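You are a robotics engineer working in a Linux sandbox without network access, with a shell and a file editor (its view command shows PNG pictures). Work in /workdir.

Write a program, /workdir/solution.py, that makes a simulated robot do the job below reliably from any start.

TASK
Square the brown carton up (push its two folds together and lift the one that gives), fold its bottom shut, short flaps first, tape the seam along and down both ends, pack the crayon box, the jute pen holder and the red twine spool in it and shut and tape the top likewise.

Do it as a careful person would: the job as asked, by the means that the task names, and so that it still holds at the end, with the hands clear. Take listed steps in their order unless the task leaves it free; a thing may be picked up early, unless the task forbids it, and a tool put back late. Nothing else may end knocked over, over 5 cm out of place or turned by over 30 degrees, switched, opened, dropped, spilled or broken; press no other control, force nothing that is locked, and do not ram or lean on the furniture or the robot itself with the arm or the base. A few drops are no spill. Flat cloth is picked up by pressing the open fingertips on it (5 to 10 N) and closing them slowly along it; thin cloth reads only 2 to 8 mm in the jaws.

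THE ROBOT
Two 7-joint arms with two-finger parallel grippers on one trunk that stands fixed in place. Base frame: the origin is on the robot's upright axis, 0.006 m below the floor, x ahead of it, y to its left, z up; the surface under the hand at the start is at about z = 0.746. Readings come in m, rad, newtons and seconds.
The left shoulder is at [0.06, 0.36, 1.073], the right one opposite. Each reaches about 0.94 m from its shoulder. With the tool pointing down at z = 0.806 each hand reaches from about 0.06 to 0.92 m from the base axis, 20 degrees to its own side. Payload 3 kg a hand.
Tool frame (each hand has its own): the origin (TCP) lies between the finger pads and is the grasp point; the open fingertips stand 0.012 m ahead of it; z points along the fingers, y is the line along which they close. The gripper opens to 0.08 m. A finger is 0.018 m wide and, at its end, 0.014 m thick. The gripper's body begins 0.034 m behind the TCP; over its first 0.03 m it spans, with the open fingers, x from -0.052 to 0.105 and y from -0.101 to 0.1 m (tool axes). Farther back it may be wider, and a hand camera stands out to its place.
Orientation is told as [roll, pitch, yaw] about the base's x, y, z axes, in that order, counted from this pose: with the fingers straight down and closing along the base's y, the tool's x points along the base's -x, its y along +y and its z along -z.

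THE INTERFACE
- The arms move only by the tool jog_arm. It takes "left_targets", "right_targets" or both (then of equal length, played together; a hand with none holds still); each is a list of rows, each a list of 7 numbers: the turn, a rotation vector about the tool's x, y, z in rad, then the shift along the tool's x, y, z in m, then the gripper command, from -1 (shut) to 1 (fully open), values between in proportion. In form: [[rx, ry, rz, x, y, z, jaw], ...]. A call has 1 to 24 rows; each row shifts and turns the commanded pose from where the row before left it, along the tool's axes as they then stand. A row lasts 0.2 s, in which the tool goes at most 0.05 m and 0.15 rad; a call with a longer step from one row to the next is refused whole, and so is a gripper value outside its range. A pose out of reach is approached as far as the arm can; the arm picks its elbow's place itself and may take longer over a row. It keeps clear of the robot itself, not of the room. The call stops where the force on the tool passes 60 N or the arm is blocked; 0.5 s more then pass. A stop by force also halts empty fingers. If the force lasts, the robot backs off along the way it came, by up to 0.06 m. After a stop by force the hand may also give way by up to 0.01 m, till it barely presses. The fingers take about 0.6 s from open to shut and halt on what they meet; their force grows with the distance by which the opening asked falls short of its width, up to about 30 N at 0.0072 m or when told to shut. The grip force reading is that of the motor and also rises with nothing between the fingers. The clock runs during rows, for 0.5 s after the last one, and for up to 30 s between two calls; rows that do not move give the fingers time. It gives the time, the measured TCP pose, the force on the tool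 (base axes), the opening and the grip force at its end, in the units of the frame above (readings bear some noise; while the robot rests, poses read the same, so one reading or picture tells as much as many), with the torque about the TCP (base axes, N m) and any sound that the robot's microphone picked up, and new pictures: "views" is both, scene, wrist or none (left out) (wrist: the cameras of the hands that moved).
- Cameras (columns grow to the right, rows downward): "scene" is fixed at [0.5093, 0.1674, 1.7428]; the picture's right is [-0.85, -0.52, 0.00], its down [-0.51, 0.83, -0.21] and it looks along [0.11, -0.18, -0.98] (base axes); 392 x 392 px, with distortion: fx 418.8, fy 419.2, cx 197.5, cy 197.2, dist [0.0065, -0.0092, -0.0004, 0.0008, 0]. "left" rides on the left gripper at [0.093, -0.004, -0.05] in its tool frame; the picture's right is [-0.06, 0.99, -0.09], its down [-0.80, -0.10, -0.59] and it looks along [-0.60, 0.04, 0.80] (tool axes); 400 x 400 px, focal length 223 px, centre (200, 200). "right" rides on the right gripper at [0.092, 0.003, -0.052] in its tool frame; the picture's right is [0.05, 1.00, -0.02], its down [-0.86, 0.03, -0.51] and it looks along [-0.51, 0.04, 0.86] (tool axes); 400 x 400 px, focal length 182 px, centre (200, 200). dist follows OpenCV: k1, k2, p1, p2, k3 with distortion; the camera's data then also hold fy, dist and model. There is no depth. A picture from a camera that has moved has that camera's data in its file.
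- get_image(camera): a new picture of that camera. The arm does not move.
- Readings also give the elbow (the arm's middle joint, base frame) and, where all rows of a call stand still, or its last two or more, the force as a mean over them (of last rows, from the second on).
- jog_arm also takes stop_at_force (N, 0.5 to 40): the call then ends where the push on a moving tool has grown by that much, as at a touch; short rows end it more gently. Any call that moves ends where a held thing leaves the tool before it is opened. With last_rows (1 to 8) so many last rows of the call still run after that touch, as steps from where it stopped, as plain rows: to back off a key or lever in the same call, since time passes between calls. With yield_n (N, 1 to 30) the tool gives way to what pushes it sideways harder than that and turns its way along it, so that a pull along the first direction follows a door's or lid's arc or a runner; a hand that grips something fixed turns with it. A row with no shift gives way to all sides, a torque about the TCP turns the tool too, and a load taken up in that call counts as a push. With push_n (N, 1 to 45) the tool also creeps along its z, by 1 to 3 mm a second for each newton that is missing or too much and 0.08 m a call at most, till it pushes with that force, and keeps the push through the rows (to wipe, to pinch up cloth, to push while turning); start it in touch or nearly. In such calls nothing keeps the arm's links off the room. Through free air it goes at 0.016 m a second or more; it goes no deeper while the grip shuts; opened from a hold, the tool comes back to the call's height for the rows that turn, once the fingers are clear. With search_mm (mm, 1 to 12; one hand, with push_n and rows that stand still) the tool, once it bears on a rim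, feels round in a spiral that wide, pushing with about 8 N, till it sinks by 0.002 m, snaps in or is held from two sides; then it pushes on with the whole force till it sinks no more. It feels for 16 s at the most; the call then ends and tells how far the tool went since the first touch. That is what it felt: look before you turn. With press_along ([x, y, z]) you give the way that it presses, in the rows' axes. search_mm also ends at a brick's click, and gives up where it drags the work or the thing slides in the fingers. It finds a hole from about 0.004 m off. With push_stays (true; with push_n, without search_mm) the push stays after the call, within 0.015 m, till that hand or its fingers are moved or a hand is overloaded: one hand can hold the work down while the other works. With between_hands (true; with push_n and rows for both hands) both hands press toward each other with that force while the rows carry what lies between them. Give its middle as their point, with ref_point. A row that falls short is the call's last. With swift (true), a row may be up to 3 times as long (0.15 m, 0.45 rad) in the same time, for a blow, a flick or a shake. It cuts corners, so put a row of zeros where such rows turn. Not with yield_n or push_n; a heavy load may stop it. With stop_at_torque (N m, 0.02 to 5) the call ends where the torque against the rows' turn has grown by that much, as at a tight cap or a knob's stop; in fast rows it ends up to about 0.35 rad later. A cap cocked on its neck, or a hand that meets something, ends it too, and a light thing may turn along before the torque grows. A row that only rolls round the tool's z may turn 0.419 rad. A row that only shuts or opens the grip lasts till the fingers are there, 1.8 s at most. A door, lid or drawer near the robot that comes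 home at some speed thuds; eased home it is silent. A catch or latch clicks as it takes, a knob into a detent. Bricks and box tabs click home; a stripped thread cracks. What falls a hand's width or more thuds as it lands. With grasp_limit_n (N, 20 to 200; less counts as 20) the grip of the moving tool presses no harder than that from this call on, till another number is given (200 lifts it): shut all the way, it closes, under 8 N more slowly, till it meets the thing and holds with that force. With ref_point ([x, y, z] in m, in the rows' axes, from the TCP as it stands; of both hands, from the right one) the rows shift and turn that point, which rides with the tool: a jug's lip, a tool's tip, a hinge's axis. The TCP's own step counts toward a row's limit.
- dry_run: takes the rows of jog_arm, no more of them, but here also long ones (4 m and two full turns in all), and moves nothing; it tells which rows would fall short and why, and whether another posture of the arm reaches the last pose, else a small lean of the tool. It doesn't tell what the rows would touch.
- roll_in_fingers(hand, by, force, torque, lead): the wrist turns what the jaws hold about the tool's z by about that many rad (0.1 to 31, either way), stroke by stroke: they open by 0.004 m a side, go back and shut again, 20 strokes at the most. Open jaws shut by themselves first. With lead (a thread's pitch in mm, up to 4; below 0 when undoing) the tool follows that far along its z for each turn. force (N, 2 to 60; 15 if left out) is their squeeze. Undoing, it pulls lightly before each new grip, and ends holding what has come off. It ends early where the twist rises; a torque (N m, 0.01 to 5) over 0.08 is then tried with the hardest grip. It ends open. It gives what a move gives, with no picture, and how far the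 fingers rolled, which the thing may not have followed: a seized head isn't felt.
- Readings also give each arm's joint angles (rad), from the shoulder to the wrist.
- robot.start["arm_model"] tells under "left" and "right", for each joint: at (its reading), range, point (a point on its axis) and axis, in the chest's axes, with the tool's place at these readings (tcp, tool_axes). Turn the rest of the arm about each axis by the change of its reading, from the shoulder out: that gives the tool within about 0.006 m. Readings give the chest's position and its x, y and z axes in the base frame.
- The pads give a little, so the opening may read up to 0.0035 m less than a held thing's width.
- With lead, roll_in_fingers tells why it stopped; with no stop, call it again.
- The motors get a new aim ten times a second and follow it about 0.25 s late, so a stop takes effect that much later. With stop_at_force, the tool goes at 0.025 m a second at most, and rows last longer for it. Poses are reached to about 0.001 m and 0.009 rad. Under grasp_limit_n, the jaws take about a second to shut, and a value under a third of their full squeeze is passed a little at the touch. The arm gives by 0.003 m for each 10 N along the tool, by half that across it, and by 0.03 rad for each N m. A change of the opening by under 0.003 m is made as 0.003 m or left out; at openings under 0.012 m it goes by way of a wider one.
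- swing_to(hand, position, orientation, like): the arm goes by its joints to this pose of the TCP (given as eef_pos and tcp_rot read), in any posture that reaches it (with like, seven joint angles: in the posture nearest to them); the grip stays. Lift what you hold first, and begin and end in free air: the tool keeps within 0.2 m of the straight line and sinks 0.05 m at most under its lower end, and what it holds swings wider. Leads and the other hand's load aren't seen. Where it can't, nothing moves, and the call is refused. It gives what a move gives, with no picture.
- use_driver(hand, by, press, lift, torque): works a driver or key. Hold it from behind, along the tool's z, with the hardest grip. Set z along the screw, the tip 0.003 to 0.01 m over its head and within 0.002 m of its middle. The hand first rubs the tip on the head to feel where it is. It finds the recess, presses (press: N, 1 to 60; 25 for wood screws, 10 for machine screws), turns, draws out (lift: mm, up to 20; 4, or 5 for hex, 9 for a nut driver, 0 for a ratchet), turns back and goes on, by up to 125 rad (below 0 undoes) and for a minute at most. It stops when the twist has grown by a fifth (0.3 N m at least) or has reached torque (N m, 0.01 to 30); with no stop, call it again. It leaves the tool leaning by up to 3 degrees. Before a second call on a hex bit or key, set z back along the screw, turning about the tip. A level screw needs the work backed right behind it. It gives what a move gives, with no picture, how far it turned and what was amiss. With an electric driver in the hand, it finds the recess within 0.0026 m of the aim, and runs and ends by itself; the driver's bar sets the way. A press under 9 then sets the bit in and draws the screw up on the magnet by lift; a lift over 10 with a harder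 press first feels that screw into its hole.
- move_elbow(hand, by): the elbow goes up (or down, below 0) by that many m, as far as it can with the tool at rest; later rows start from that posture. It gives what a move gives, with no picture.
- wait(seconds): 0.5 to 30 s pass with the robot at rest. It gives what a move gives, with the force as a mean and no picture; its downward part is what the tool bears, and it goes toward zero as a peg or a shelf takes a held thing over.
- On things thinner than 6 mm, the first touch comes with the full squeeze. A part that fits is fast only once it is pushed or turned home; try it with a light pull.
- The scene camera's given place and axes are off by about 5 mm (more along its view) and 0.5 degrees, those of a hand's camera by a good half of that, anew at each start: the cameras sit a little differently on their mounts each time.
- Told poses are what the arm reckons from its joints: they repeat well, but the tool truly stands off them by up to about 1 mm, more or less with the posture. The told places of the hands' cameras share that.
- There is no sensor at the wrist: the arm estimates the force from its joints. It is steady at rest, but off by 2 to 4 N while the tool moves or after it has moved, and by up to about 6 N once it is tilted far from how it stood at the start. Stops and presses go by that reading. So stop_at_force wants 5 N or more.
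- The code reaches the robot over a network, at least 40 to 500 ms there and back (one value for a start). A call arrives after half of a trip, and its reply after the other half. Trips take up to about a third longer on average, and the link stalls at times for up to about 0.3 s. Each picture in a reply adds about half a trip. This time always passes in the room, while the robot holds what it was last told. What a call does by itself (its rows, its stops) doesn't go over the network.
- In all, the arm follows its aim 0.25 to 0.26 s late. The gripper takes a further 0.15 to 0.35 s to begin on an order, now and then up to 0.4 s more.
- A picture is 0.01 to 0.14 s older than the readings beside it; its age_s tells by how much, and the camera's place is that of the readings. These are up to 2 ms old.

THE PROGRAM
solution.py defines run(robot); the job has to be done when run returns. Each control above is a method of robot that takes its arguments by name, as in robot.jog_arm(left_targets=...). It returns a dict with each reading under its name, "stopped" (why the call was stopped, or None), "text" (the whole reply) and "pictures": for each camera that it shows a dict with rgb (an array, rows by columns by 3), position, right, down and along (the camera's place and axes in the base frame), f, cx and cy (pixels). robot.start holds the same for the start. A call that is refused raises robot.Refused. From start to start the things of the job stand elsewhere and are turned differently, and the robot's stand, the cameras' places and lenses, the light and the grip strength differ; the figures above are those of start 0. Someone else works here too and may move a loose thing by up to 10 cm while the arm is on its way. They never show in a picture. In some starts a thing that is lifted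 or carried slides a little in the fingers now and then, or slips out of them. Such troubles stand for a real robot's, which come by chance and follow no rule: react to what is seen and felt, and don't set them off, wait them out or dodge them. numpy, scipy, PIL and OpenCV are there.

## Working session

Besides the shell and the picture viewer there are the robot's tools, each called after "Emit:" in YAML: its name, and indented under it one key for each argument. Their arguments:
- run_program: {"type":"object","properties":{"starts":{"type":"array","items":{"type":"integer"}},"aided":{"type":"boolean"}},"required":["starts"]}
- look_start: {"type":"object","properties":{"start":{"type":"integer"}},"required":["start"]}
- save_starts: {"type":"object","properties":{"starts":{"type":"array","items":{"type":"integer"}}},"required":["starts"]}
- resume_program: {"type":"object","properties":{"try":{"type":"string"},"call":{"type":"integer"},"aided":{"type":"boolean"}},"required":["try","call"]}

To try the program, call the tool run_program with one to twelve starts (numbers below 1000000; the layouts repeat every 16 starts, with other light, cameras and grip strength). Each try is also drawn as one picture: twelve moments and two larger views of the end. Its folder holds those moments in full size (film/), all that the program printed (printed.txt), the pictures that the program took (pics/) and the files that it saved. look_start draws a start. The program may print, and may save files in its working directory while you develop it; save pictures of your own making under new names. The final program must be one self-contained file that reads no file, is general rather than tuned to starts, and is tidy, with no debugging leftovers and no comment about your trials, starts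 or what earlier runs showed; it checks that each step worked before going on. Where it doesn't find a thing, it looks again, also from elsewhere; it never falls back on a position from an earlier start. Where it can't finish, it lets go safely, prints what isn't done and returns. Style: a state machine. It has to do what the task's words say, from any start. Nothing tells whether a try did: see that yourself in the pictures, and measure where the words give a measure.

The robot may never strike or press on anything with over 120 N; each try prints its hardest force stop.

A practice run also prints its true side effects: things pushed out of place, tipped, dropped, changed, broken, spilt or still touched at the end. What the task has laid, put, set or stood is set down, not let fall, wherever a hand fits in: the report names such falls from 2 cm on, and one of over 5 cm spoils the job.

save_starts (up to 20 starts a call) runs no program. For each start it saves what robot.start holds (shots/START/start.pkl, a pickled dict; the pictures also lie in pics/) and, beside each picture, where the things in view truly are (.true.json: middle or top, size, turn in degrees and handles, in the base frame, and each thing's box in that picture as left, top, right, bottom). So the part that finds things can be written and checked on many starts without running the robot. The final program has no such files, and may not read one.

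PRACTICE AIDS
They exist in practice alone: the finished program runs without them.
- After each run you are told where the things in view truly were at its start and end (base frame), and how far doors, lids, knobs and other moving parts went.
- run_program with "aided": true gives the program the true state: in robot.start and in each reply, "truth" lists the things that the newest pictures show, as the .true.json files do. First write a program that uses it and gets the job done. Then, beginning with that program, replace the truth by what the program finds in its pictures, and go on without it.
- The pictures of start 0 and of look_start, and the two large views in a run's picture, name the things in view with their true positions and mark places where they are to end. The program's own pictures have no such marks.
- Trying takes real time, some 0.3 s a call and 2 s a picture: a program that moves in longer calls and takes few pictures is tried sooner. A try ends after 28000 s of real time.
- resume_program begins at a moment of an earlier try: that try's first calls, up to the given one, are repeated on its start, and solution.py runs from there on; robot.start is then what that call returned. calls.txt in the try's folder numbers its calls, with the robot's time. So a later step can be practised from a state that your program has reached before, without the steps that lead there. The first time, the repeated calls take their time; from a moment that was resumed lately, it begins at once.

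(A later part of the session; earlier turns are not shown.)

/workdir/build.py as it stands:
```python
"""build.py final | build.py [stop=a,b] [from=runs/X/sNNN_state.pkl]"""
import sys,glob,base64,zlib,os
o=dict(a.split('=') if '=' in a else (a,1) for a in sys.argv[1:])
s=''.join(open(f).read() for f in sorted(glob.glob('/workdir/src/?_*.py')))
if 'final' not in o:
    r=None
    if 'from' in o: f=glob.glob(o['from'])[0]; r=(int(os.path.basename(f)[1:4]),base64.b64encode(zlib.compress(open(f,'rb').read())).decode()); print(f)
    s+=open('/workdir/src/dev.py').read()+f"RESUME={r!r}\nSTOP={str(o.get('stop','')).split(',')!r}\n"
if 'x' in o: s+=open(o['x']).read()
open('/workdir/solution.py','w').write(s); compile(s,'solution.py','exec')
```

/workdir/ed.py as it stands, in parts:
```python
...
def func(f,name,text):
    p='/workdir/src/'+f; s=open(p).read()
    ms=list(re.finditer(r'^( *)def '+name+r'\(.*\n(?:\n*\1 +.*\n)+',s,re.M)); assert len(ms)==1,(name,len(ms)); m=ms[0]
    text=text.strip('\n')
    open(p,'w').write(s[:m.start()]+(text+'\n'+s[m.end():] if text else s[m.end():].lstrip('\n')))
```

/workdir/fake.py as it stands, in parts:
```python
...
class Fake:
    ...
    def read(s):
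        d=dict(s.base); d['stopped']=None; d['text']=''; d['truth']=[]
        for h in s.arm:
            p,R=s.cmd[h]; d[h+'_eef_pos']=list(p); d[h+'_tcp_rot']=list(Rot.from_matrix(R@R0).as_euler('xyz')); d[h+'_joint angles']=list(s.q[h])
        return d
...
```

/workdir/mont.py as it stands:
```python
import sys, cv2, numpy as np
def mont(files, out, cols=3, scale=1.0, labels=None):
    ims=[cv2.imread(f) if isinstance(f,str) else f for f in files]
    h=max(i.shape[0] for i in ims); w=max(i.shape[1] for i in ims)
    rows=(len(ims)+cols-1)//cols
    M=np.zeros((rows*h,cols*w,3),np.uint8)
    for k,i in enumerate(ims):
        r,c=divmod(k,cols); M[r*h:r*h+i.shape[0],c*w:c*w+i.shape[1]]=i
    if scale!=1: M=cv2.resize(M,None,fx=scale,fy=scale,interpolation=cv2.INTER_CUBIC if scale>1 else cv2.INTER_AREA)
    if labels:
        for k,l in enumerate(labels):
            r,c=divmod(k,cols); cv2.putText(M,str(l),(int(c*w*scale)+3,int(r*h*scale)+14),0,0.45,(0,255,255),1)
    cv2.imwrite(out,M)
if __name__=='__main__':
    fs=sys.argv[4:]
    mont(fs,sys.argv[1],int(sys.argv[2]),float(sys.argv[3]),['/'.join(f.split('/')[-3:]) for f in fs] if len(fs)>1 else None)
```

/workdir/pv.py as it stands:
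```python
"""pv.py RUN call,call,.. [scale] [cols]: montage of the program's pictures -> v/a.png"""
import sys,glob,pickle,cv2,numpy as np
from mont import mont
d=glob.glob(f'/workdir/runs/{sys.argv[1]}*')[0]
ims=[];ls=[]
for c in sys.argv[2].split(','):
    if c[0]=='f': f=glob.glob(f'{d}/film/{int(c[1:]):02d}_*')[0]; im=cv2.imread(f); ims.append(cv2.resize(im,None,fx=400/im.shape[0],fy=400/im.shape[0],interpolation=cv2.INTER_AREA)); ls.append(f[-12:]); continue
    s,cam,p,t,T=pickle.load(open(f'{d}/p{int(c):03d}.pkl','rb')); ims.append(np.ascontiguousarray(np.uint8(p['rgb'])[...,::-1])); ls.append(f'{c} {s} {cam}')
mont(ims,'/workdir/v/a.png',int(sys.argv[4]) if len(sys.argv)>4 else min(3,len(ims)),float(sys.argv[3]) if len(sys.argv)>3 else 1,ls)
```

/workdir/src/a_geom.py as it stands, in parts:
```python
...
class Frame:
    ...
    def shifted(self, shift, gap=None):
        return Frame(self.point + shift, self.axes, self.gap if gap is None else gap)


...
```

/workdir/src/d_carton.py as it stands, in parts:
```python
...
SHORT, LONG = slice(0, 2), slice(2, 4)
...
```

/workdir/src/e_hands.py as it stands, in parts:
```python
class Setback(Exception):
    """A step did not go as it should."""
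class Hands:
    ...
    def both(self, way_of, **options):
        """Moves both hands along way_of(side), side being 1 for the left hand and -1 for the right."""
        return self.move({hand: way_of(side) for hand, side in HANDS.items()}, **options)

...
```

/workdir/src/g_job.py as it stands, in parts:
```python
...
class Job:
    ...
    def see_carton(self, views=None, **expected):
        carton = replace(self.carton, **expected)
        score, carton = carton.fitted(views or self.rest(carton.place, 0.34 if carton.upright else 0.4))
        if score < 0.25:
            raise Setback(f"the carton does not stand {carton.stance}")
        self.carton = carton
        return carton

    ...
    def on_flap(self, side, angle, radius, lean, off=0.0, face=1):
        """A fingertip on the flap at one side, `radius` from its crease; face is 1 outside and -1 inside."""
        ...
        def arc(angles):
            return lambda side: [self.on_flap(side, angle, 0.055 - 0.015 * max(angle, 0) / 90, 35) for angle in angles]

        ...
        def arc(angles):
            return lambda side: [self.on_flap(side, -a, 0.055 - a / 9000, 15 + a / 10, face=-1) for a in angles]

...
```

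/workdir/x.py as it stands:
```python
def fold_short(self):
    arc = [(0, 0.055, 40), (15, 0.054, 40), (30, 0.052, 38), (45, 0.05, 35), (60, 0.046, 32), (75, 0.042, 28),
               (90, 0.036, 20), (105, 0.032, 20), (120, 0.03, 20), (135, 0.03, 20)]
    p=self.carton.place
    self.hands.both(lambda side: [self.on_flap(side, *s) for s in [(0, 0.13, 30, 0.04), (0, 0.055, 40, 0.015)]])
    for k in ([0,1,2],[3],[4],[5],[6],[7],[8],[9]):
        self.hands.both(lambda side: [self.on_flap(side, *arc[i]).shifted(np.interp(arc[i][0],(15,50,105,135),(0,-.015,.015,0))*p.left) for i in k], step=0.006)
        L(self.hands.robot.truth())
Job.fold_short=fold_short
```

Emit:
resume_program:
  try: "051_start22"
  call: 88
  aided: true

```text
start 22: the program ran to its end; ended at 210 s after 9 calls; force stops 0; side effects: carton left bottom is still touched; carton right bottom is still touched; picture: runs/054_start22/film.png
truly, at the start (base frame, m): brown carton middle [0.53, 0.077, 0.734], turned -85.0 degrees; crayon box middle [0.688, 0.298, 0.743], turned 52.0 degrees; brown carton inside top [0.483, 0.073, 0.811], turned -85.0 degrees; jute pen holder middle [0.452, 0.323, 0.766], turned 172.0 degrees; red twine spool middle [0.508, 0.383, 0.753], turned 142.0 degrees; brown carton back bottom flap middle [0.452, -0.08, 0.743], turned to 0.0 degrees (shut 90.0, open 0.0); brown carton back wall middle [0.543, -0.072, 0.743], turned to 178.0 degrees (shut 90.0, open 0.0); brown carton right wall middle [0.546, -0.108, 0.736], turned to 2.0 degrees (shut 90.0, open 0.0); brown carton front bottom flap middle [0.439, 0.069, 0.734], turned to 0.0 degrees (shut 90.0, open 0.0); brown carton back top flap middle [0.634, -0.065, 0.743], turned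 to 0.0 degrees (shut 90.0, open 0.0); brown carton left bottom flap middle [0.44, 0.105, 0.74], turned to 0.0 degrees (shut 90.0, open 0.0); brown carton left wall middle [0.527, 0.112, 0.74], turned to 2.0 degrees (shut 90.0, open 0.0); brown carton front top flap middle [0.621, 0.085, 0.734], turned to 0.0 degrees (shut 90.0, open 0.0); brown carton left top flap middle [0.614, 0.119, 0.74], turned to 0.0 degrees (shut 90.0, open 0.0); red tape gun middle [0.531, -0.306, 0.761], turned -36.0 degrees; carton leaflet middle [0.878, -0.079, 0.865], turned -98.0 degrees
truly, at the end (base frame, m): brown carton middle [0.501, 0.002, 0.861], turned -93.0 degrees; crayon box middle [0.663, 0.391, 0.743], turned 60.0 degrees; brown carton inside top [0.578, -0.003, 0.908], turned -93.0 degrees; jute pen holder middle [0.452, 0.323, 0.766], turned 172.0 degrees; red twine spool middle [0.508, 0.383, 0.753], turned 142.0 degrees; brown carton right bottom flap middle [0.574, -0.085, 0.889], turned to 123.3 degrees (shut 90.0, open 0.0); brown carton left wall middle [0.584, 0.106, 0.861], turned to 87.9 degrees (shut 90.0, open 0.0); brown carton left bottom flap middle [0.581, 0.074, 0.89], turned to 121.5 degrees (shut 90.0, open 0.0); brown carton right wall middle [0.572, -0.117, 0.861], turned to 87.9 degrees (shut 90.0, open 0.0); brown carton right top flap middle [0.572, -0.117, 0.774], turned to -0.0 degrees (shut 90.0, open 0.0); brown carton left top flap middle [0.584, 0.106, 0.774], turned to 0.0 degrees (shut 90.0, open 0.0); brown carton back wall middle [0.654, -0.012, 0.861], turned to 92.1 degrees (shut 90.0, open 0.0); brown carton back bottom flap middle [0.655, -0.012, 0.952], turned to -1.5 degrees (shut 90.0, open 0.0); brown carton front bottom flap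 middle [0.5, 0.002, 0.952], turned to -1.4 degrees (shut 90.0, open 0.0); brown carton back top flap middle [0.654, -0.012, 0.77], turned to 1.1 degrees (shut 90.0, open 0.0); brown carton front top flap middle [0.503, 0.001, 0.77], turned to 2.2 degrees (shut 90.0, open 0.0)
truly, parts that move: brown carton back bottom flap turns from 90 (shut) to 0 (open) degrees: 0 at the start, -4 to 0 on the way, -1.5 at the end; brown carton back wall turns from 90 (shut) to 0 (open) degrees: 178 at the start, 89.9 to 178 on the way, 92.1 at the end; brown carton right wall turns from 90 (shut) to 0 (open) degrees: 2 at the start, 2 to 90.1 on the way, 87.9 at the end; brown carton front bottom flap turns from 90 (shut) to 0 (open) degrees: 0 at the start, -3.9 to 0.2 on the way, -1.4 at the end; brown carton back top flap turns from 90 (shut) to 0 (open) degrees: 0 at the start, -0.7 to 1.1 on the way, 1.1 at the end; brown carton left bottom flap turns from 90 (shut) to 0 (open) degrees: 0 at the start, 0 to 121.5 on the way, 121.5 at the end; brown carton left wall turns from 90 (shut) to 0 (open) degrees: 2 at the start, 2 to 90.1 on the way, 87.9 at the end; brown carton front top flap turns from 90 (shut) to 0 (open) degrees: 0 at the start, 0 to 3.1 on the way, 2.2 at the end
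```

```bash
cd /workdir && cut -c1-200 runs/054*/log.txt | sed 's/  */ /g'
```

```text
== 88 fold_short t=194 FT=2 LW=90 carton:497,-6,861/-90/t90 wall:651,-5,861/0 gun:514,-366,761/-50 box:663,391,743/60 spool:508,383,753/142 holder:452,323,766/172
 89 fold_short:1379 | l 584,166,953 F=2,3,-1 g=60 | r 585,-175,953 F=0,-1,2 g=60 
 90 fold_short:1381 | l 584,115,948 F=1,8,0 g=59 | r 586,-138,949 F=0,-5,5 g=60 LB=30 RB=25 LW=84 carton:500,2,862/-91/t90 wall:652,-19,862/0
FB=-1 LB=30 RB=25 FT=2 LW=84
 91 fold_short:1381 | l 585,98,941 F=2,7,3 g=60 | r 586,-132,942 F=1,-3,6 g=60 LB=48 RB=38 LW=85
BB=-1 FB=-2 LB=48 RB=38 FT=2 LW=85 carton:500,-1,863/-92/t90 wall:653,-21,863/0
 92 fold_short:1381 | l 586,96,931 e=2,2,4 r=0 F=1,8,7 g=60 | r 586,-122,932 e=0,1,4 r=1 F=-1,0,8 g=60 FB=-3 LB=59 RB=51 FT=3
BB=-2 FB=-3 LB=59 RB=51 FT=3 LW=85 carton:501,2,861/-93/t90 wall:653,-18,861/0
 93 fold_short:1381 | l 585,100,928 e=1,-2,7 r=1 F=2,0,14 g=60 | r 586,-116,925 e=1,-1,5 r=1 F=0,-6,9 g=60 BB=-4 FB=-4 LB=64 RB=64 LW=86
BB=-4 FB=-4 LB=64 RB=64 BT=-1 FT=3 LW=86
 94 fold_short:1381 | l 585,111,921 e=1,-3,5 r=1 F=3,-2,10 g=60 | r 586,-111,921 e=0,-1,6 r=1 F=-2,-3,10 g=60 LB=74 RB=77 LW=87 wall:654,-14,861/0
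BB=-2 FB=-1 LB=74 RB=77 FT=3 LW=87
 95 fold_short:1381 | l 585,122,916 e=1,-3,6 r=1 F=3,-4,12 g=60 | r 585,-105,913 e=0,0,3 r=0 F=0,-1,5 g=60 LB=85 RB=98 LW=88 wall:653,-9,863/0
BB=-2 FB=-1 LB=85 RB=98 FT=3 LW=88 carton:500,5,863/-93/t90
 96 fold_short:1381 | l 585,118,909 e=1,-2,5 r=1 F=1,-1,9 g=60 | r 585,-112,907 e=0,3,3 r=0 F=1,4,5 g=60 LB=107 RB=104
BB=-2 FB=-1 LB=107 RB=104 FT=3 LW=88 carton:500,2,861/-93/t90 wall:654,-11,861/0
 97 fold_short:1381 | l 585,113,902 e=1,-1,5 r=1 F=1,2,9 g=60 | r 585,-121,900 e=-1,3,3 r=0 F=0,4,6 g=61 LB=121 RB=122
BB=-2 FB=-1 LB=121 RB=122 BT=1 FT=2 LW=88
!! not done
== end 97 BB=-2 FB=-1 LB=121 RB=122 BT=1 FT=2 LW=88
```

```bash
cd /workdir && python3 - <<'E'
s=open('x.py').read()
s=s.replace("np.interp(arc[i][0],(15,50,105,135),(0,-.015,.015,0))*p.left","np.interp(arc[i][0],(15,60),(0,.009))*side*p.ahead")
open('x.py','w').write(s)
E
python3 build.py from=runs/051_start22/s088_fold_short.pkl x=x.py
```

```text
runs/051_start22/s088_fold_short.pkl
```

Emit:
resume_program:
  try: "051_start22"
  call: 88
  aided: true

```text
start 22: the program ran to its end; ended at 209 s after 9 calls; force stops 0; side effects: carton left bottom is still touched; carton right bottom is still touched; picture: runs/055_start22/film.png
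truly, at the start (base frame, m): brown carton middle [0.53, 0.077, 0.734], turned -85.0 degrees; crayon box middle [0.688, 0.298, 0.743], turned 52.0 degrees; brown carton inside top [0.483, 0.073, 0.811], turned -85.0 degrees; jute pen holder middle [0.452, 0.323, 0.766], turned 172.0 degrees; red twine spool middle [0.508, 0.383, 0.753], turned 142.0 degrees; brown carton back bottom flap middle [0.452, -0.08, 0.743], turned to 0.0 degrees (shut 90.0, open 0.0); brown carton back wall middle [0.543, -0.072, 0.743], turned to 178.0 degrees (shut 90.0, open 0.0); brown carton right wall middle [0.546, -0.108, 0.736], turned to 2.0 degrees (shut 90.0, open 0.0); brown carton front bottom flap middle [0.439, 0.069, 0.734], turned to 0.0 degrees (shut 90.0, open 0.0); brown carton back top flap middle [0.634, -0.065, 0.743], turned to 0.0 degrees (shut 90.0, open 0.0); brown carton left bottom flap middle [0.44, 0.105, 0.74], turned to 0.0 degrees (shut 90.0, open 0.0); brown carton left wall middle [0.527, 0.112, 0.74], turned to 2.0 degrees (shut 90.0, open 0.0); brown carton front top flap middle [0.621, 0.085, 0.734], turned to 0.0 degrees (shut 90.0, open 0.0); brown carton left top flap middle [0.614, 0.119, 0.74], turned to 0.0 degrees (shut 90.0, open 0.0); red tape gun middle [0.531, -0.306, 0.761], turned -36.0 degrees; carton leaflet middle [0.878, -0.079, 0.865], turned -98.0 degrees
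truly, at the end (base frame, m): brown carton middle [0.499, 0.005, 0.861], turned -96.0 degrees; crayon box middle [0.663, 0.391, 0.743], turned 60.0 degrees; brown carton inside top [0.576, -0.002, 0.908], turned -96.0 degrees; jute pen holder middle [0.452, 0.323, 0.766], turned 172.0 degrees; red twine spool middle [0.508, 0.383, 0.753], turned 142.0 degrees; brown carton right bottom flap middle [0.57, -0.08, 0.915], turned to 82.4 degrees (shut 90.0, open 0.0); brown carton left bottom flap middle [0.581, 0.068, 0.915], turned to 82.9 degrees (shut 90.0, open 0.0); brown carton left wall middle [0.586, 0.105, 0.861], turned to 87.2 degrees (shut 90.0, open 0.0); brown carton right wall middle [0.565, -0.117, 0.861], turned to 87.3 degrees (shut 90.0, open 0.0); brown carton back bottom flap middle [0.652, -0.017, 0.952], turned to -1.3 degrees (shut 90.0, open 0.0); brown carton back wall middle [0.652, -0.017, 0.861], turned to 92.7 degrees (shut 90.0, open 0.0); brown carton left top flap middle [0.586, 0.105, 0.774], turned to 0.0 degrees (shut 90.0, open 0.0); brown carton right top flap middle [0.564, -0.117, 0.774], turned to -0.0 degrees (shut 90.0, open 0.0); brown carton front bottom flap middle [0.499, 0.005, 0.952], turned to -1.2 degrees (shut 90.0, open 0.0); brown carton back top flap middle [0.65, -0.017, 0.77], turned to 2.4 degrees (shut 90.0, open 0.0); brown carton front top flap middle [0.499, 0.005, 0.77], turned to -0.2 degrees (shut 90.0, open 0.0)
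truly, parts that move: brown carton back bottom flap turns from 90 (shut) to 0 (open) degrees: 0 at the start, -1.3 to 0 on the way, -1.3 at the end; brown carton back wall turns from 90 (shut) to 0 (open) degrees: 178 at the start, 89.9 to 178 on the way, 92.7 at the end; brown carton right wall turns from 90 (shut) to 0 (open) degrees: 2 at the start, 2 to 90.1 on the way, 87.3 at the end; brown carton front bottom flap turns from 90 (shut) to 0 (open) degrees: 0 at the start, -1.2 to 0.2 on the way, -1.2 at the end; brown carton back top flap turns from 90 (shut) to 0 (open) degrees: 0 at the start, -0.1 to 2.4 on the way, 2.4 at the end; brown carton left bottom flap turns from 90 (shut) to 0 (open) degrees: 0 at the start, 0 to 82.9 on the way, 82.9 at the end; brown carton left wall turns from 90 (shut) to 0 (open) degrees: 2 at the start, 2 to 90.1 on the way, 87.2 at the end; brown carton front top flap turns from 90 (shut) to 0 (open) degrees: 0 at the start, -0.2 to 1.6 on the way, -0.2 at the end
```

```bash
cd /workdir && cut -c1-200 runs/055*/log.txt | sed 's/  */ /g'
```

```text
== 88 fold_short t=194 FT=2 LW=90 carton:497,-6,861/-90/t90 wall:651,-5,861/0 gun:514,-366,761/-50 box:663,391,743/60 spool:508,383,753/142 holder:452,323,766/172
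 89 fold_short:1379 | l 584,166,953 F=2,3,-1 g=60 | r 585,-175,953 F=0,-1,2 g=60 
 90 fold_short:1381 | l 588,121,948 F=1,7,1 g=60 | r 583,-132,947 F=0,-6,2 g=60 LB=27 RB=28 LW=85 carton:499,6,861/-93/t90 wall:651,-17,861/0
LB=27 RB=28 BT=2 FT=1 LW=85
 91 fold_short:1381 | l 590,109,941 F=-1,4,4 g=60 | r 581,-120,941 F=2,-4,4 g=60 LB=42 RB=42 LW=87
LB=42 RB=42 BT=2 LW=87 carton:499,5,861/-95/t90
 92 fold_short:1381 | l 593,102,930 e=-1,-1,3 r=1 F=-2,3,6 g=60 | r 577,-114,931 e=1,0,3 r=0 F=2,-1,5 g=60 LB=57 RB=55
LB=57 RB=55 BT=2 LW=87
 93 fold_short:1381 | l 593,102,925 e=0,-2,4 r=1 F=1,-1,9 g=60 | r 577,-112,924 e=0,1,4 r=0 F=0,2,8 g=60 LB=68 RB=67
LB=68 RB=67 BT=2 LW=87
 94 fold_short:1381 | l 594,104,923 e=1,-4,7 r=1 F=2,-5,13 g=61 | r 577,-115,922 e=0,2,6 r=1 F=-1,3,11 g=61 LB=75 RB=75
BB=-1 FB=-1 LB=75 RB=75 BT=2 LW=87
 95 fold_short:1381 | l 594,105,920 e=1,-5,10 r=1 F=0,-6,19 g=61 | r 577,-116,919 e=1,4,10 r=1 F=-1,6,18 g=61 LB=78 RB=77
BB=-1 FB=-1 LB=78 RB=77 BT=2 LW=87
 96 fold_short:1381 | l 595,105,918 e=1,-7,15 r=2 F=1,-10,27 g=62 | r 578,-117,917 e=1,6,14 r=2 F=0,10,24 g=62 LB=81 RB=80
BB=-1 FB=-1 LB=81 RB=80 BT=2 LW=87
 97 fold_short:1381 | l 595,106,917 e=2,-9,20 r=3 F=2,-15,35 g=63 | r 578,-118,916 e=1,7,19 r=2 F=-1,14,34 g=63 LB=83 RB=82
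BB=-1 FB=-1 LB=83 RB=82 BT=2 LW=87
!! not done
== end 97 BB=-1 FB=-1 LB=83 RB=82 BT=2 LW=87
```

```bash
cd /workdir && python3 - <<'E'
s=open('x.py').read()
s=s.replace("np.interp(arc[i][0],(15,60),(0,.009))","np.interp(arc[i][0],(40,120),(0,.014))")
open('x.py','w').write(s)
E
python3 build.py from=runs/051_start22/s088_fold_short.pkl x=x.py
```

```text
runs/051_start22/s088_fold_short.pkl
```

Emit:
resume_program:
  try: "051_start22"
  call: 88
  aided: true

```text
start 22: the program ran to its end; ended at 209 s after 9 calls; force stops 0; side effects: carton left bottom is still touched; carton right bottom is still touched; picture: runs/056_start22/film.png
truly, at the start (base frame, m): brown carton middle [0.53, 0.077, 0.734], turned -85.0 degrees; crayon box middle [0.688, 0.298, 0.743], turned 52.0 degrees; brown carton inside top [0.483, 0.073, 0.811], turned -85.0 degrees; jute pen holder middle [0.452, 0.323, 0.766], turned 172.0 degrees; red twine spool middle [0.508, 0.383, 0.753], turned 142.0 degrees; brown carton back bottom flap middle [0.452, -0.08, 0.743], turned to 0.0 degrees (shut 90.0, open 0.0); brown carton back wall middle [0.543, -0.072, 0.743], turned to 178.0 degrees (shut 90.0, open 0.0); brown carton right wall middle [0.546, -0.108, 0.736], turned to 2.0 degrees (shut 90.0, open 0.0); brown carton front bottom flap middle [0.439, 0.069, 0.734], turned to 0.0 degrees (shut 90.0, open 0.0); brown carton back top flap middle [0.634, -0.065, 0.743], turned to 0.0 degrees (shut 90.0, open 0.0); brown carton left bottom flap middle [0.44, 0.105, 0.74], turned to 0.0 degrees (shut 90.0, open 0.0); brown carton left wall middle [0.527, 0.112, 0.74], turned to 2.0 degrees (shut 90.0, open 0.0); brown carton front top flap middle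 [0.621, 0.085, 0.734], turned to 0.0 degrees (shut 90.0, open 0.0); brown carton left top flap middle [0.614, 0.119, 0.74], turned to 0.0 degrees (shut 90.0, open 0.0); red tape gun middle [0.531, -0.306, 0.761], turned -36.0 degrees; carton leaflet middle [0.878, -0.079, 0.865], turned -98.0 degrees
truly, at the end (base frame, m): brown carton middle [0.499, 0.002, 0.861], turned -94.0 degrees; crayon box middle [0.663, 0.391, 0.743], turned 60.0 degrees; brown carton inside top [0.575, -0.003, 0.908], turned -94.0 degrees; jute pen holder middle [0.452, 0.323, 0.766], turned 172.0 degrees; red twine spool middle [0.508, 0.383, 0.753], turned 142.0 degrees; brown carton right bottom flap middle [0.572, -0.086, 0.889], turned to 123.6 degrees (shut 90.0, open 0.0); brown carton right wall middle [0.568, -0.118, 0.861], turned to 87.4 degrees (shut 90.0, open 0.0); brown carton left wall middle [0.583, 0.106, 0.861], turned to 87.4 degrees (shut 90.0, open 0.0); brown carton left bottom flap middle [0.579, 0.074, 0.888], turned to 124.9 degrees (shut 90.0, open 0.0); brown carton left top flap middle [0.583, 0.106, 0.774], turned to 0.0 degrees (shut 90.0, open 0.0); brown carton right top flap middle [0.568, -0.118, 0.774], turned to -0.0 degrees (shut 90.0, open 0.0); brown carton back wall middle [0.652, -0.014, 0.861], turned to 92.6 degrees (shut 90.0, open 0.0); brown carton back bottom flap middle [0.653, -0.014, 0.952], turned to -1.5 degrees (shut 90.0, open 0.0); brown carton front bottom flap middle [0.498, 0.002, 0.952], turned to -1.4 degrees (shut 90.0, open 0.0); brown carton back top flap middle [0.651, -0.014, 0.77], turned to 1.4 degrees (shut 90.0, open 0.0); brown carton front top flap middle [0.499, 0.002, 0.77], turned to 0.3 degrees (shut 90.0,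 open 0.0)
truly, parts that move: brown carton back bottom flap turns from 90 (shut) to 0 (open) degrees: 0 at the start, -3.3 to 0 on the way, -1.5 at the end; brown carton back wall turns from 90 (shut) to 0 (open) degrees: 178 at the start, 89.9 to 178 on the way, 92.6 at the end; brown carton right wall turns from 90 (shut) to 0 (open) degrees: 2 at the start, 2 to 90.1 on the way, 87.4 at the end; brown carton front bottom flap turns from 90 (shut) to 0 (open) degrees: 0 at the start, -3.2 to 0.2 on the way, -1.4 at the end; brown carton back top flap turns from 90 (shut) to 0 (open) degrees: 0 at the start, -0.1 to 2.4 on the way, 1.4 at the end; brown carton left bottom flap turns from 90 (shut) to 0 (open) degrees: 0 at the start, 0 to 124.9 on the way, 124.9 at the end; brown carton left wall turns from 90 (shut) to 0 (open) degrees: 2 at the start, 2 to 90.1 on the way, 87.4 at the end; brown carton front top flap turns from 90 (shut) to 0 (open) degrees: 0 at the start, -0.7 to 1.6 on the way, 0.3 at the end
```

```bash
cd /workdir && cut -c1-200 runs/056*/log.txt | sed 's/  */ /g' | grep -v '^[A-Z]'
```

```text
== 88 fold_short t=194 FT=2 LW=90 carton:497,-6,861/-90/t90 wall:651,-5,861/0 gun:514,-366,761/-50 box:663,391,743/60 spool:508,383,753/142 holder:452,323,766/172
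 89 fold_short:1379 | l 584,165,953 F=3,2,-1 g=60 | r 586,-176,953 F=0,-1,1 g=60 
 90 fold_short:1381 | l 584,122,948 F=1,6,1 g=60 | r 585,-132,948 F=0,-6,2 g=60 LB=26 RB=28 LW=84 carton:498,3,861/-92/t90 wall:651,-16,861/0
 91 fold_short:1381 | l 585,109,941 F=1,5,6 g=60 | r 586,-120,941 F=0,-5,3 g=60 LB=42 RB=43 LW=85
 92 fold_short:1381 | l 587,102,931 e=0,-1,3 r=0 F=0,2,7 g=60 | r 582,-114,931 e=1,0,3 r=1 F=1,-1,6 g=60 LB=56 RB=56 LW=86
 93 fold_short:1381 | l 590,102,926 e=0,-2,6 r=1 F=-2,1,12 g=60 | r 581,-113,926 e=2,1,5 r=1 F=1,0,10 g=60 LB=65 RB=65
 94 fold_short:1381 | l 593,104,924 e=0,-3,9 r=1 F=-1,-3,17 g=61 | r 579,-116,924 e=2,2,8 r=1 F=1,2,14 g=61 BB=-3 FB=-3 LB=72 RB=71
 95 fold_short:1381 | l 594,104,922 e=-1,-6,13 r=2 F=-6,-6,23 g=62 | r 578,-119,921 e=3,2,11 r=2 F=4,5,19 g=61 LB=74 RB=74 LW=87
 96 fold_short:1381 | l 597,109,907 e=-1,-3,3 r=1 F=-2,-2,6 g=60 | r 573,-121,908 e=1,2,4 r=1 F=2,4,8 g=60 LB=107 RB=105
 97 fold_short:1381 | l 598,112,900 e=-1,-2,3 r=1 F=-1,-1,7 g=60 | r 572,-124,901 e=1,1,4 r=1 F=1,1,8 g=60 LB=125 RB=124
!! not done
== end 97 BB=-2 FB=-1 LB=125 RB=124 BT=1 LW=87
```

```bash
cd /workdir && python3 - <<'E'
s=open('x.py').read()
s=s.replace("np.interp(arc[i][0],(40,120),(0,.014))","np.interp(arc[i][0],(40,120),(-0.01,.002))")
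open('x.py','w').write(s)
E
python3 build.py from=runs/051_start22/s088_fold_short.pkl x=x.py
```

```text
runs/051_start22/s088_fold_short.pkl
```

Emit:
resume_program:
  try: "051_start22"
  call: 88
  aided: true

```text
start 22: the program ran to its end; ended at 209 s after 9 calls; force stops 0; side effects: carton left bottom is still touched; carton right bottom is still touched; picture: runs/057_start22/film.png
truly, at the start (base frame, m): brown carton middle [0.53, 0.077, 0.734], turned -85.0 degrees; crayon box middle [0.688, 0.298, 0.743], turned 52.0 degrees; brown carton inside top [0.483, 0.073, 0.811], turned -85.0 degrees; jute pen holder middle [0.452, 0.323, 0.766], turned 172.0 degrees; red twine spool middle [0.508, 0.383, 0.753], turned 142.0 degrees; brown carton back bottom flap middle [0.452, -0.08, 0.743], turned to 0.0 degrees (shut 90.0, open 0.0); brown carton back wall middle [0.543, -0.072, 0.743], turned to 178.0 degrees (shut 90.0, open 0.0); brown carton right wall middle [0.546, -0.108, 0.736], turned to 2.0 degrees (shut 90.0, open 0.0); brown carton front bottom flap middle [0.439, 0.069, 0.734], turned to 0.0 degrees (shut 90.0, open 0.0); brown carton back top flap middle [0.634, -0.065, 0.743], turned to 0.0 degrees (shut 90.0, open 0.0); brown carton left bottom flap middle [0.44, 0.105, 0.74], turned to 0.0 degrees (shut 90.0, open 0.0); brown carton left wall middle [0.527, 0.112, 0.74], turned to 2.0 degrees (shut 90.0, open 0.0); brown carton front top flap middle [0.621, 0.085, 0.734], turned to 0.0 degrees (shut 90.0, open 0.0); brown carton left top flap middle [0.614, 0.119, 0.74], turned to 0.0 degrees (shut 90.0, open 0.0); red tape gun middle [0.531, -0.306, 0.761], turned -36.0 degrees; carton leaflet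 middle [0.878, -0.079, 0.865], turned -98.0 degrees
truly, at the end (base frame, m): brown carton middle [0.498, -0.005, 0.861], turned -90.0 degrees; crayon box middle [0.663, 0.391, 0.743], turned 60.0 degrees; brown carton inside top [0.575, -0.005, 0.908], turned -90.0 degrees; jute pen holder middle [0.452, 0.323, 0.766], turned 172.0 degrees; red twine spool middle [0.508, 0.383, 0.753], turned 142.0 degrees; brown carton left bottom flap middle [0.575, 0.076, 0.889], turned to 124.7 degrees (shut 90.0, open 0.0); brown carton left wall middle [0.574, 0.107, 0.861], turned to 90.0 degrees (shut 90.0, open 0.0); brown carton right bottom flap middle [0.575, -0.085, 0.889], turned to 124.0 degrees (shut 90.0, open 0.0); brown carton right wall middle [0.575, -0.117, 0.861], turned to 90.0 degrees (shut 90.0, open 0.0); brown carton left top flap middle [0.574, 0.107, 0.774], turned to 0.0 degrees (shut 90.0, open 0.0); brown carton right top flap middle [0.575, -0.117, 0.774], turned to -0.0 degrees (shut 90.0, open 0.0); brown carton back wall middle [0.651, -0.005, 0.861], turned to 90.0 degrees (shut 90.0, open 0.0); brown carton back bottom flap middle [0.651, -0.005, 0.952], turned to 0.0 degrees (shut 90.0, open 0.0); brown carton front bottom flap middle [0.498, -0.005, 0.952], turned to 0.2 degrees (shut 90.0, open 0.0); brown carton back top flap middle [0.651, -0.005, 0.77], turned to 0.3 degrees (shut 90.0, open 0.0); brown carton front top flap middle [0.499, -0.005, 0.77], turned to 1.3 degrees (shut 90.0, open 0.0)
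truly, parts that move: brown carton back bottom flap turns from 90 (shut) to 0 (open) degrees: 0 at the start, 0 to 0 on the way, 0 at the end; brown carton back wall turns from 90 (shut) to 0 (open) degrees: 178 at the start, 89.9 to 178 on the way, 90 at the end; brown carton right wall turns from 90 (shut) to 0 (open) degrees: 2 at the start, 2 to 90.1 on the way, 90 at the end; brown carton front bottom flap turns from 90 (shut) to 0 (open) degrees: 0 at the start, 0 to 0.2 on the way, 0.2 at the end; brown carton back top flap turns from 90 (shut) to 0 (open) degrees: 0 at the start, -0.1 to 0.3 on the way, 0.3 at the end; brown carton left bottom flap turns from 90 (shut) to 0 (open) degrees: 0 at the start, 0 to 124.7 on the way, 124.7 at the end; brown carton left wall turns from 90 (shut) to 0 (open) degrees: 2 at the start, 2 to 90.1 on the way, 90 at the end; brown carton front top flap turns from 90 (shut) to 0 (open) degrees: 0 at the start, 0 to 1.6 on the way, 1.3 at the end
```

```bash
cd /workdir && cut -c1-200 runs/057*/log.txt | sed 's/  */ /g' | grep -v '^[A-Z]'
```

```text
== 88 fold_short t=194 FT=2 LW=90 carton:497,-6,861/-90/t90 wall:651,-5,861/0 gun:514,-366,761/-50 box:663,391,743/60 spool:508,383,753/142 holder:452,323,766/172
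 89 fold_short:1379 | l 584,166,953 F=2,3,-1 g=60 | r 585,-175,953 F=0,-1,2 g=60 
 90 fold_short:1381 | l 574,121,948 F=2,5,2 g=60 | r 596,-131,948 F=1,-6,3 g=60 LB=28 RB=27
 91 fold_short:1381 | l 575,109,941 F=-1,4,5 g=60 | r 596,-120,942 F=2,-4,4 g=60 LB=43 RB=41
 92 fold_short:1381 | l 577,103,930 F=-1,2,6 g=60 | r 593,-113,930 F=1,1,6 g=60 LB=57 RB=56
 93 fold_short:1381 | l 580,101,923 e=0,-2,3 r=1 F=-2,0,7 g=60 | r 591,-113,924 e=1,1,3 r=1 F=1,1,8 g=60 LB=70 RB=67
 94 fold_short:1381 | l 582,105,919 e=0,-2,3 r=1 F=0,-2,7 g=60 | r 589,-116,920 e=1,1,4 r=1 F=1,2,6 g=60 LB=82 RB=79
 95 fold_short:1381 | l 584,107,912 e=0,-3,2 r=1 F=-3,-4,7 g=60 | r 587,-119,914 e=1,2,4 r=1 F=1,4,7 g=60 LB=95 RB=90
 96 fold_short:1381 | l 585,109,906 e=-1,-3,3 r=1 F=-3,-2,6 g=60 | r 585,-121,907 e=1,2,3 r=1 F=4,5,7 g=60 LB=108 RB=107
 97 fold_short:1381 | l 586,112,899 e=-1,-2,2 r=1 F=-2,-1,7 g=60 | r 585,-123,900 e=1,1,3 r=1 F=2,1,6 g=60 LB=125 RB=124
!! not done
== end 97 LB=125 RB=124 FT=1 LW=90
```

```bash
cd /workdir
cat ed.py; python3 - <<'E'
from ed import *
func('g_job','fold_short','''    def fold_short(self):
        """Bends the short flaps far in, so that they spring back to about level.

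        Pushing off their middles keeps the carton square; if they bind on the long flaps even so, it is rocked free."""
        hands, place = self.hands, self.carton.place
        off_middle = (0.005 if self.carton.upright else -0.01) * place.ahead
        arc = [(0, 0.055, 40), (15, 0.054, 40), (30, 0.052, 38), (45, 0.05, 35), (60, 0.046, 32), (75, 0.042, 28),
               (90, 0.036, 20), (105, 0.032, 20), (120, 0.03, 20), (135, 0.03, 20)]
        deep = [(150, 0.03, 12), (166, 0.03, 8), (180, 0.03, 0)]

        def through(stations, rock=0.0):
            sways = np.interp([station[0] for station in stations], (50, 105, 135), (-rock, rock, 0))
            return lambda side: [self.on_flap(side, *station).shifted(side * off_middle + sway * place.left)
                                 for station, sway in zip(stations, sways)]

        hands.both(through([(0, 0.13, 30, 0.04), (0, 0.055, 40, 0.015)]))
        if all(hands.both(through(*way), step=0.005, stop_at_force=20) for way in ([arc], [arc[3:], 0.015], [arc[3:], -0.025])):
            raise Setback("the short flaps bind")
        hands.both(through(deep), step=0.003)
        hands.both(through((arc + deep)[:5:-1] + [(90, 0.03, 25, 0.12)]), step=0.012)
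        if min(self.see_carton(flaps=(95, 95, *self.carton.flaps[LONG])).flaps[SHORT]) < 70:
            raise Setback("a short flap sprang back")
        return self.turn_along
''')
E
python3 pv.py 051_start24 2,7,8 1.5
```

```text
"""tiny edit helper: ed(file,(old,new),...) ; func(file,name,text) replaces a def"""
import re
def ed(f,*pairs):
    p='/workdir/src/'+f; s=open(p).read()
    for a,b in pairs:
        assert s.count(a)==1,(s.count(a),a); s=s.replace(a,b)
    open(p,'w').write(s)
def func(f,name,text):
    p='/workdir/src/'+f; s=open(p).read()
    ms=list(re.finditer(r'^( *)def '+name+r'\(.*\n(?:\n*\1 +.*\n)+',s,re.M)); assert len(ms)==1,(name,len(ms)); m=ms[0]
    text=text.strip('\n')
    open(p,'w').write(s[:m.start()]+(text+'\n'+s[m.end():] if text else s[m.end():].lstrip('\n')))Traceback (most recent call last):
  File "<stdin>", line 2, in <module>
  File "/workdir/ed.py", line 9, in func
    p='/workdir/src/'+f; s=open(p).read()
                           ~~~~^^^
FileNotFoundError: [Errno 2] No such file or directory: '/workdir/src/g_job'
Traceback (most recent call last):
  File "/workdir/pv.py", line 8, in <module>
    s,cam,p,t,T=pickle.load(open(f'{d}/p{int(c):03d}.pkl','rb')); ims.append(np.ascontiguousarray(np.uint8(p['rgb'])[...,::-1])); ls.append(f'{c} {s} {cam}')
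                            ~~~~^^^^^^^^^^^^^^^^^^^^^^^^^^^^^^^
FileNotFoundError: [Errno 2] No such file or directory: '/workdir/runs/051_start24/p007.pkl'
```

View /workdir/v/a.png

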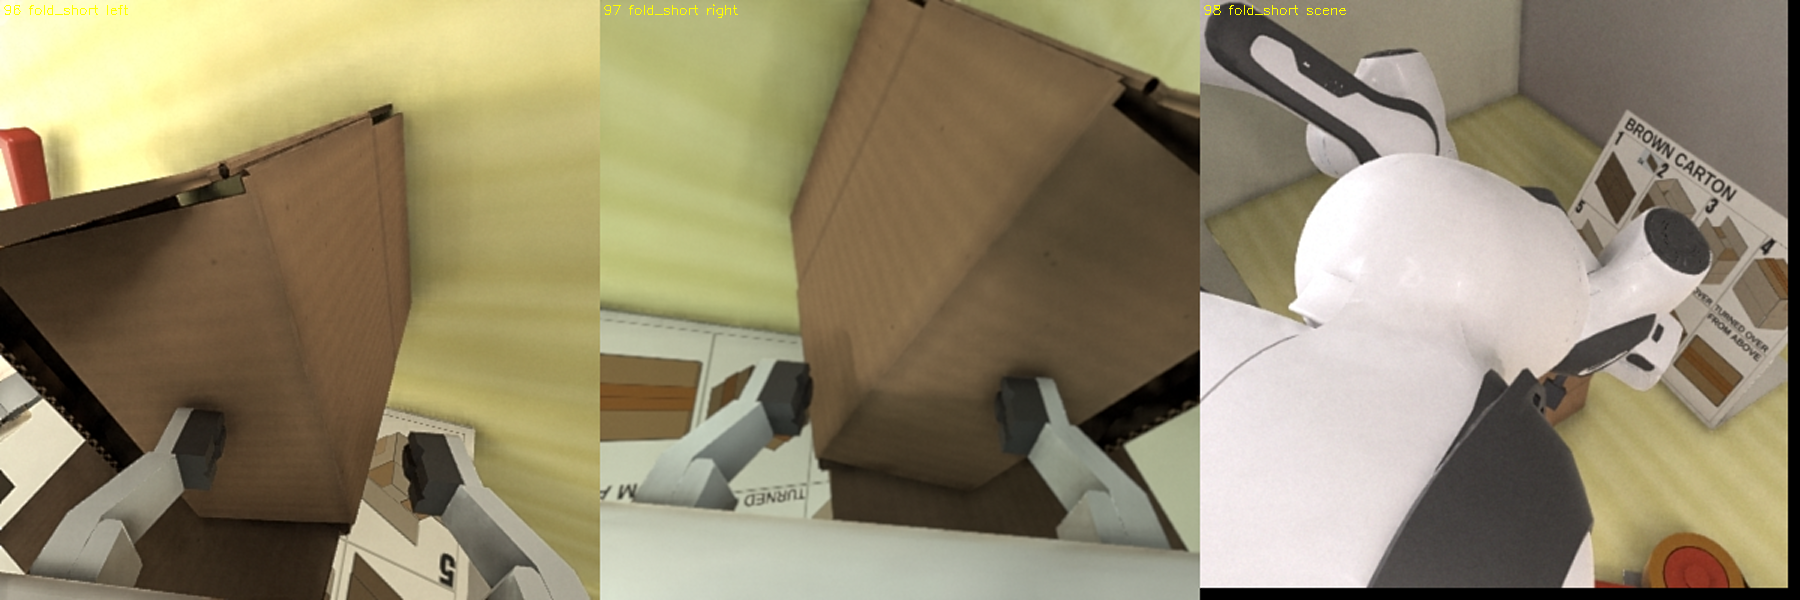

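```bash
cd /workdir && python3 - <<'E'
from ed import *
func('g_job.py','fold_short','''    def fold_short(self):
        """Bends the short flaps far in, so that they spring back to about level.

        Pushing off their middles keeps the carton square; if they bind on the long flaps even so, it is rocked free."""
        hands, place = self.hands, self.carton.place
        off_middle = (0.005 if self.carton.upright else -0.01) * place.ahead
        free = [(0, 0.055, 40), (15, 0.054, 40), (30, 0.052, 38), (45, 0.05, 35)]
        tight = [(60, 0.046, 32), (75, 0.042, 28), (90, 0.036, 20), (105, 0.032, 20), (120, 0.03, 20), (135, 0.03, 20)]
        deep = [(150, 0.03, 12), (166, 0.03, 8), (180, 0.03, 0)]

        def through(stations, rock=0.0):
            sways = np.interp([station[0] for station in stations], (50, 105, 135), (-rock, rock, 0))
            return lambda side: [self.on_flap(side, *station).shifted(side * off_middle + sway * place.left)
                                 for station, sway in zip(stations, sways)]

        hands.both(through([(0, 0.13, 30, 0.04), (0, 0.055, 40, 0.015)]))
        for rock in (0, 0.015, -0.025):
            hands.both(through(free[-1:] if rock else free, rock), step=0.006)
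            if not hands.both(through(tight, rock), step=0.005, stop_at_force=16):
                break
        else:
            raise Setback("the short flaps bind")
        hands.both(through(deep), step=0.003)
        hands.both(through((tight + deep)[:1:-1] + [(90, 0.03, 25, 0.12)]), step=0.012)
        if min(self.see_carton(flaps=(95, 95, *self.carton.flaps[LONG])).flaps[SHORT]) < 70:
            raise Setback("a short flap sprang back")
        return self.turn_along
''')
E
ls runs/051_start24/p0* | head -7; python3 pv.py 051_start24 2,8,9 1.5 && echo ok
```

```text
runs/051_start24/p002.pkl
runs/051_start24/p003.pkl
runs/051_start24/p004.pkl
runs/051_start24/p008.pkl
runs/051_start24/p009.pkl
runs/051_start24/p019.pkl
runs/051_start24/p020.pkl
ok
```

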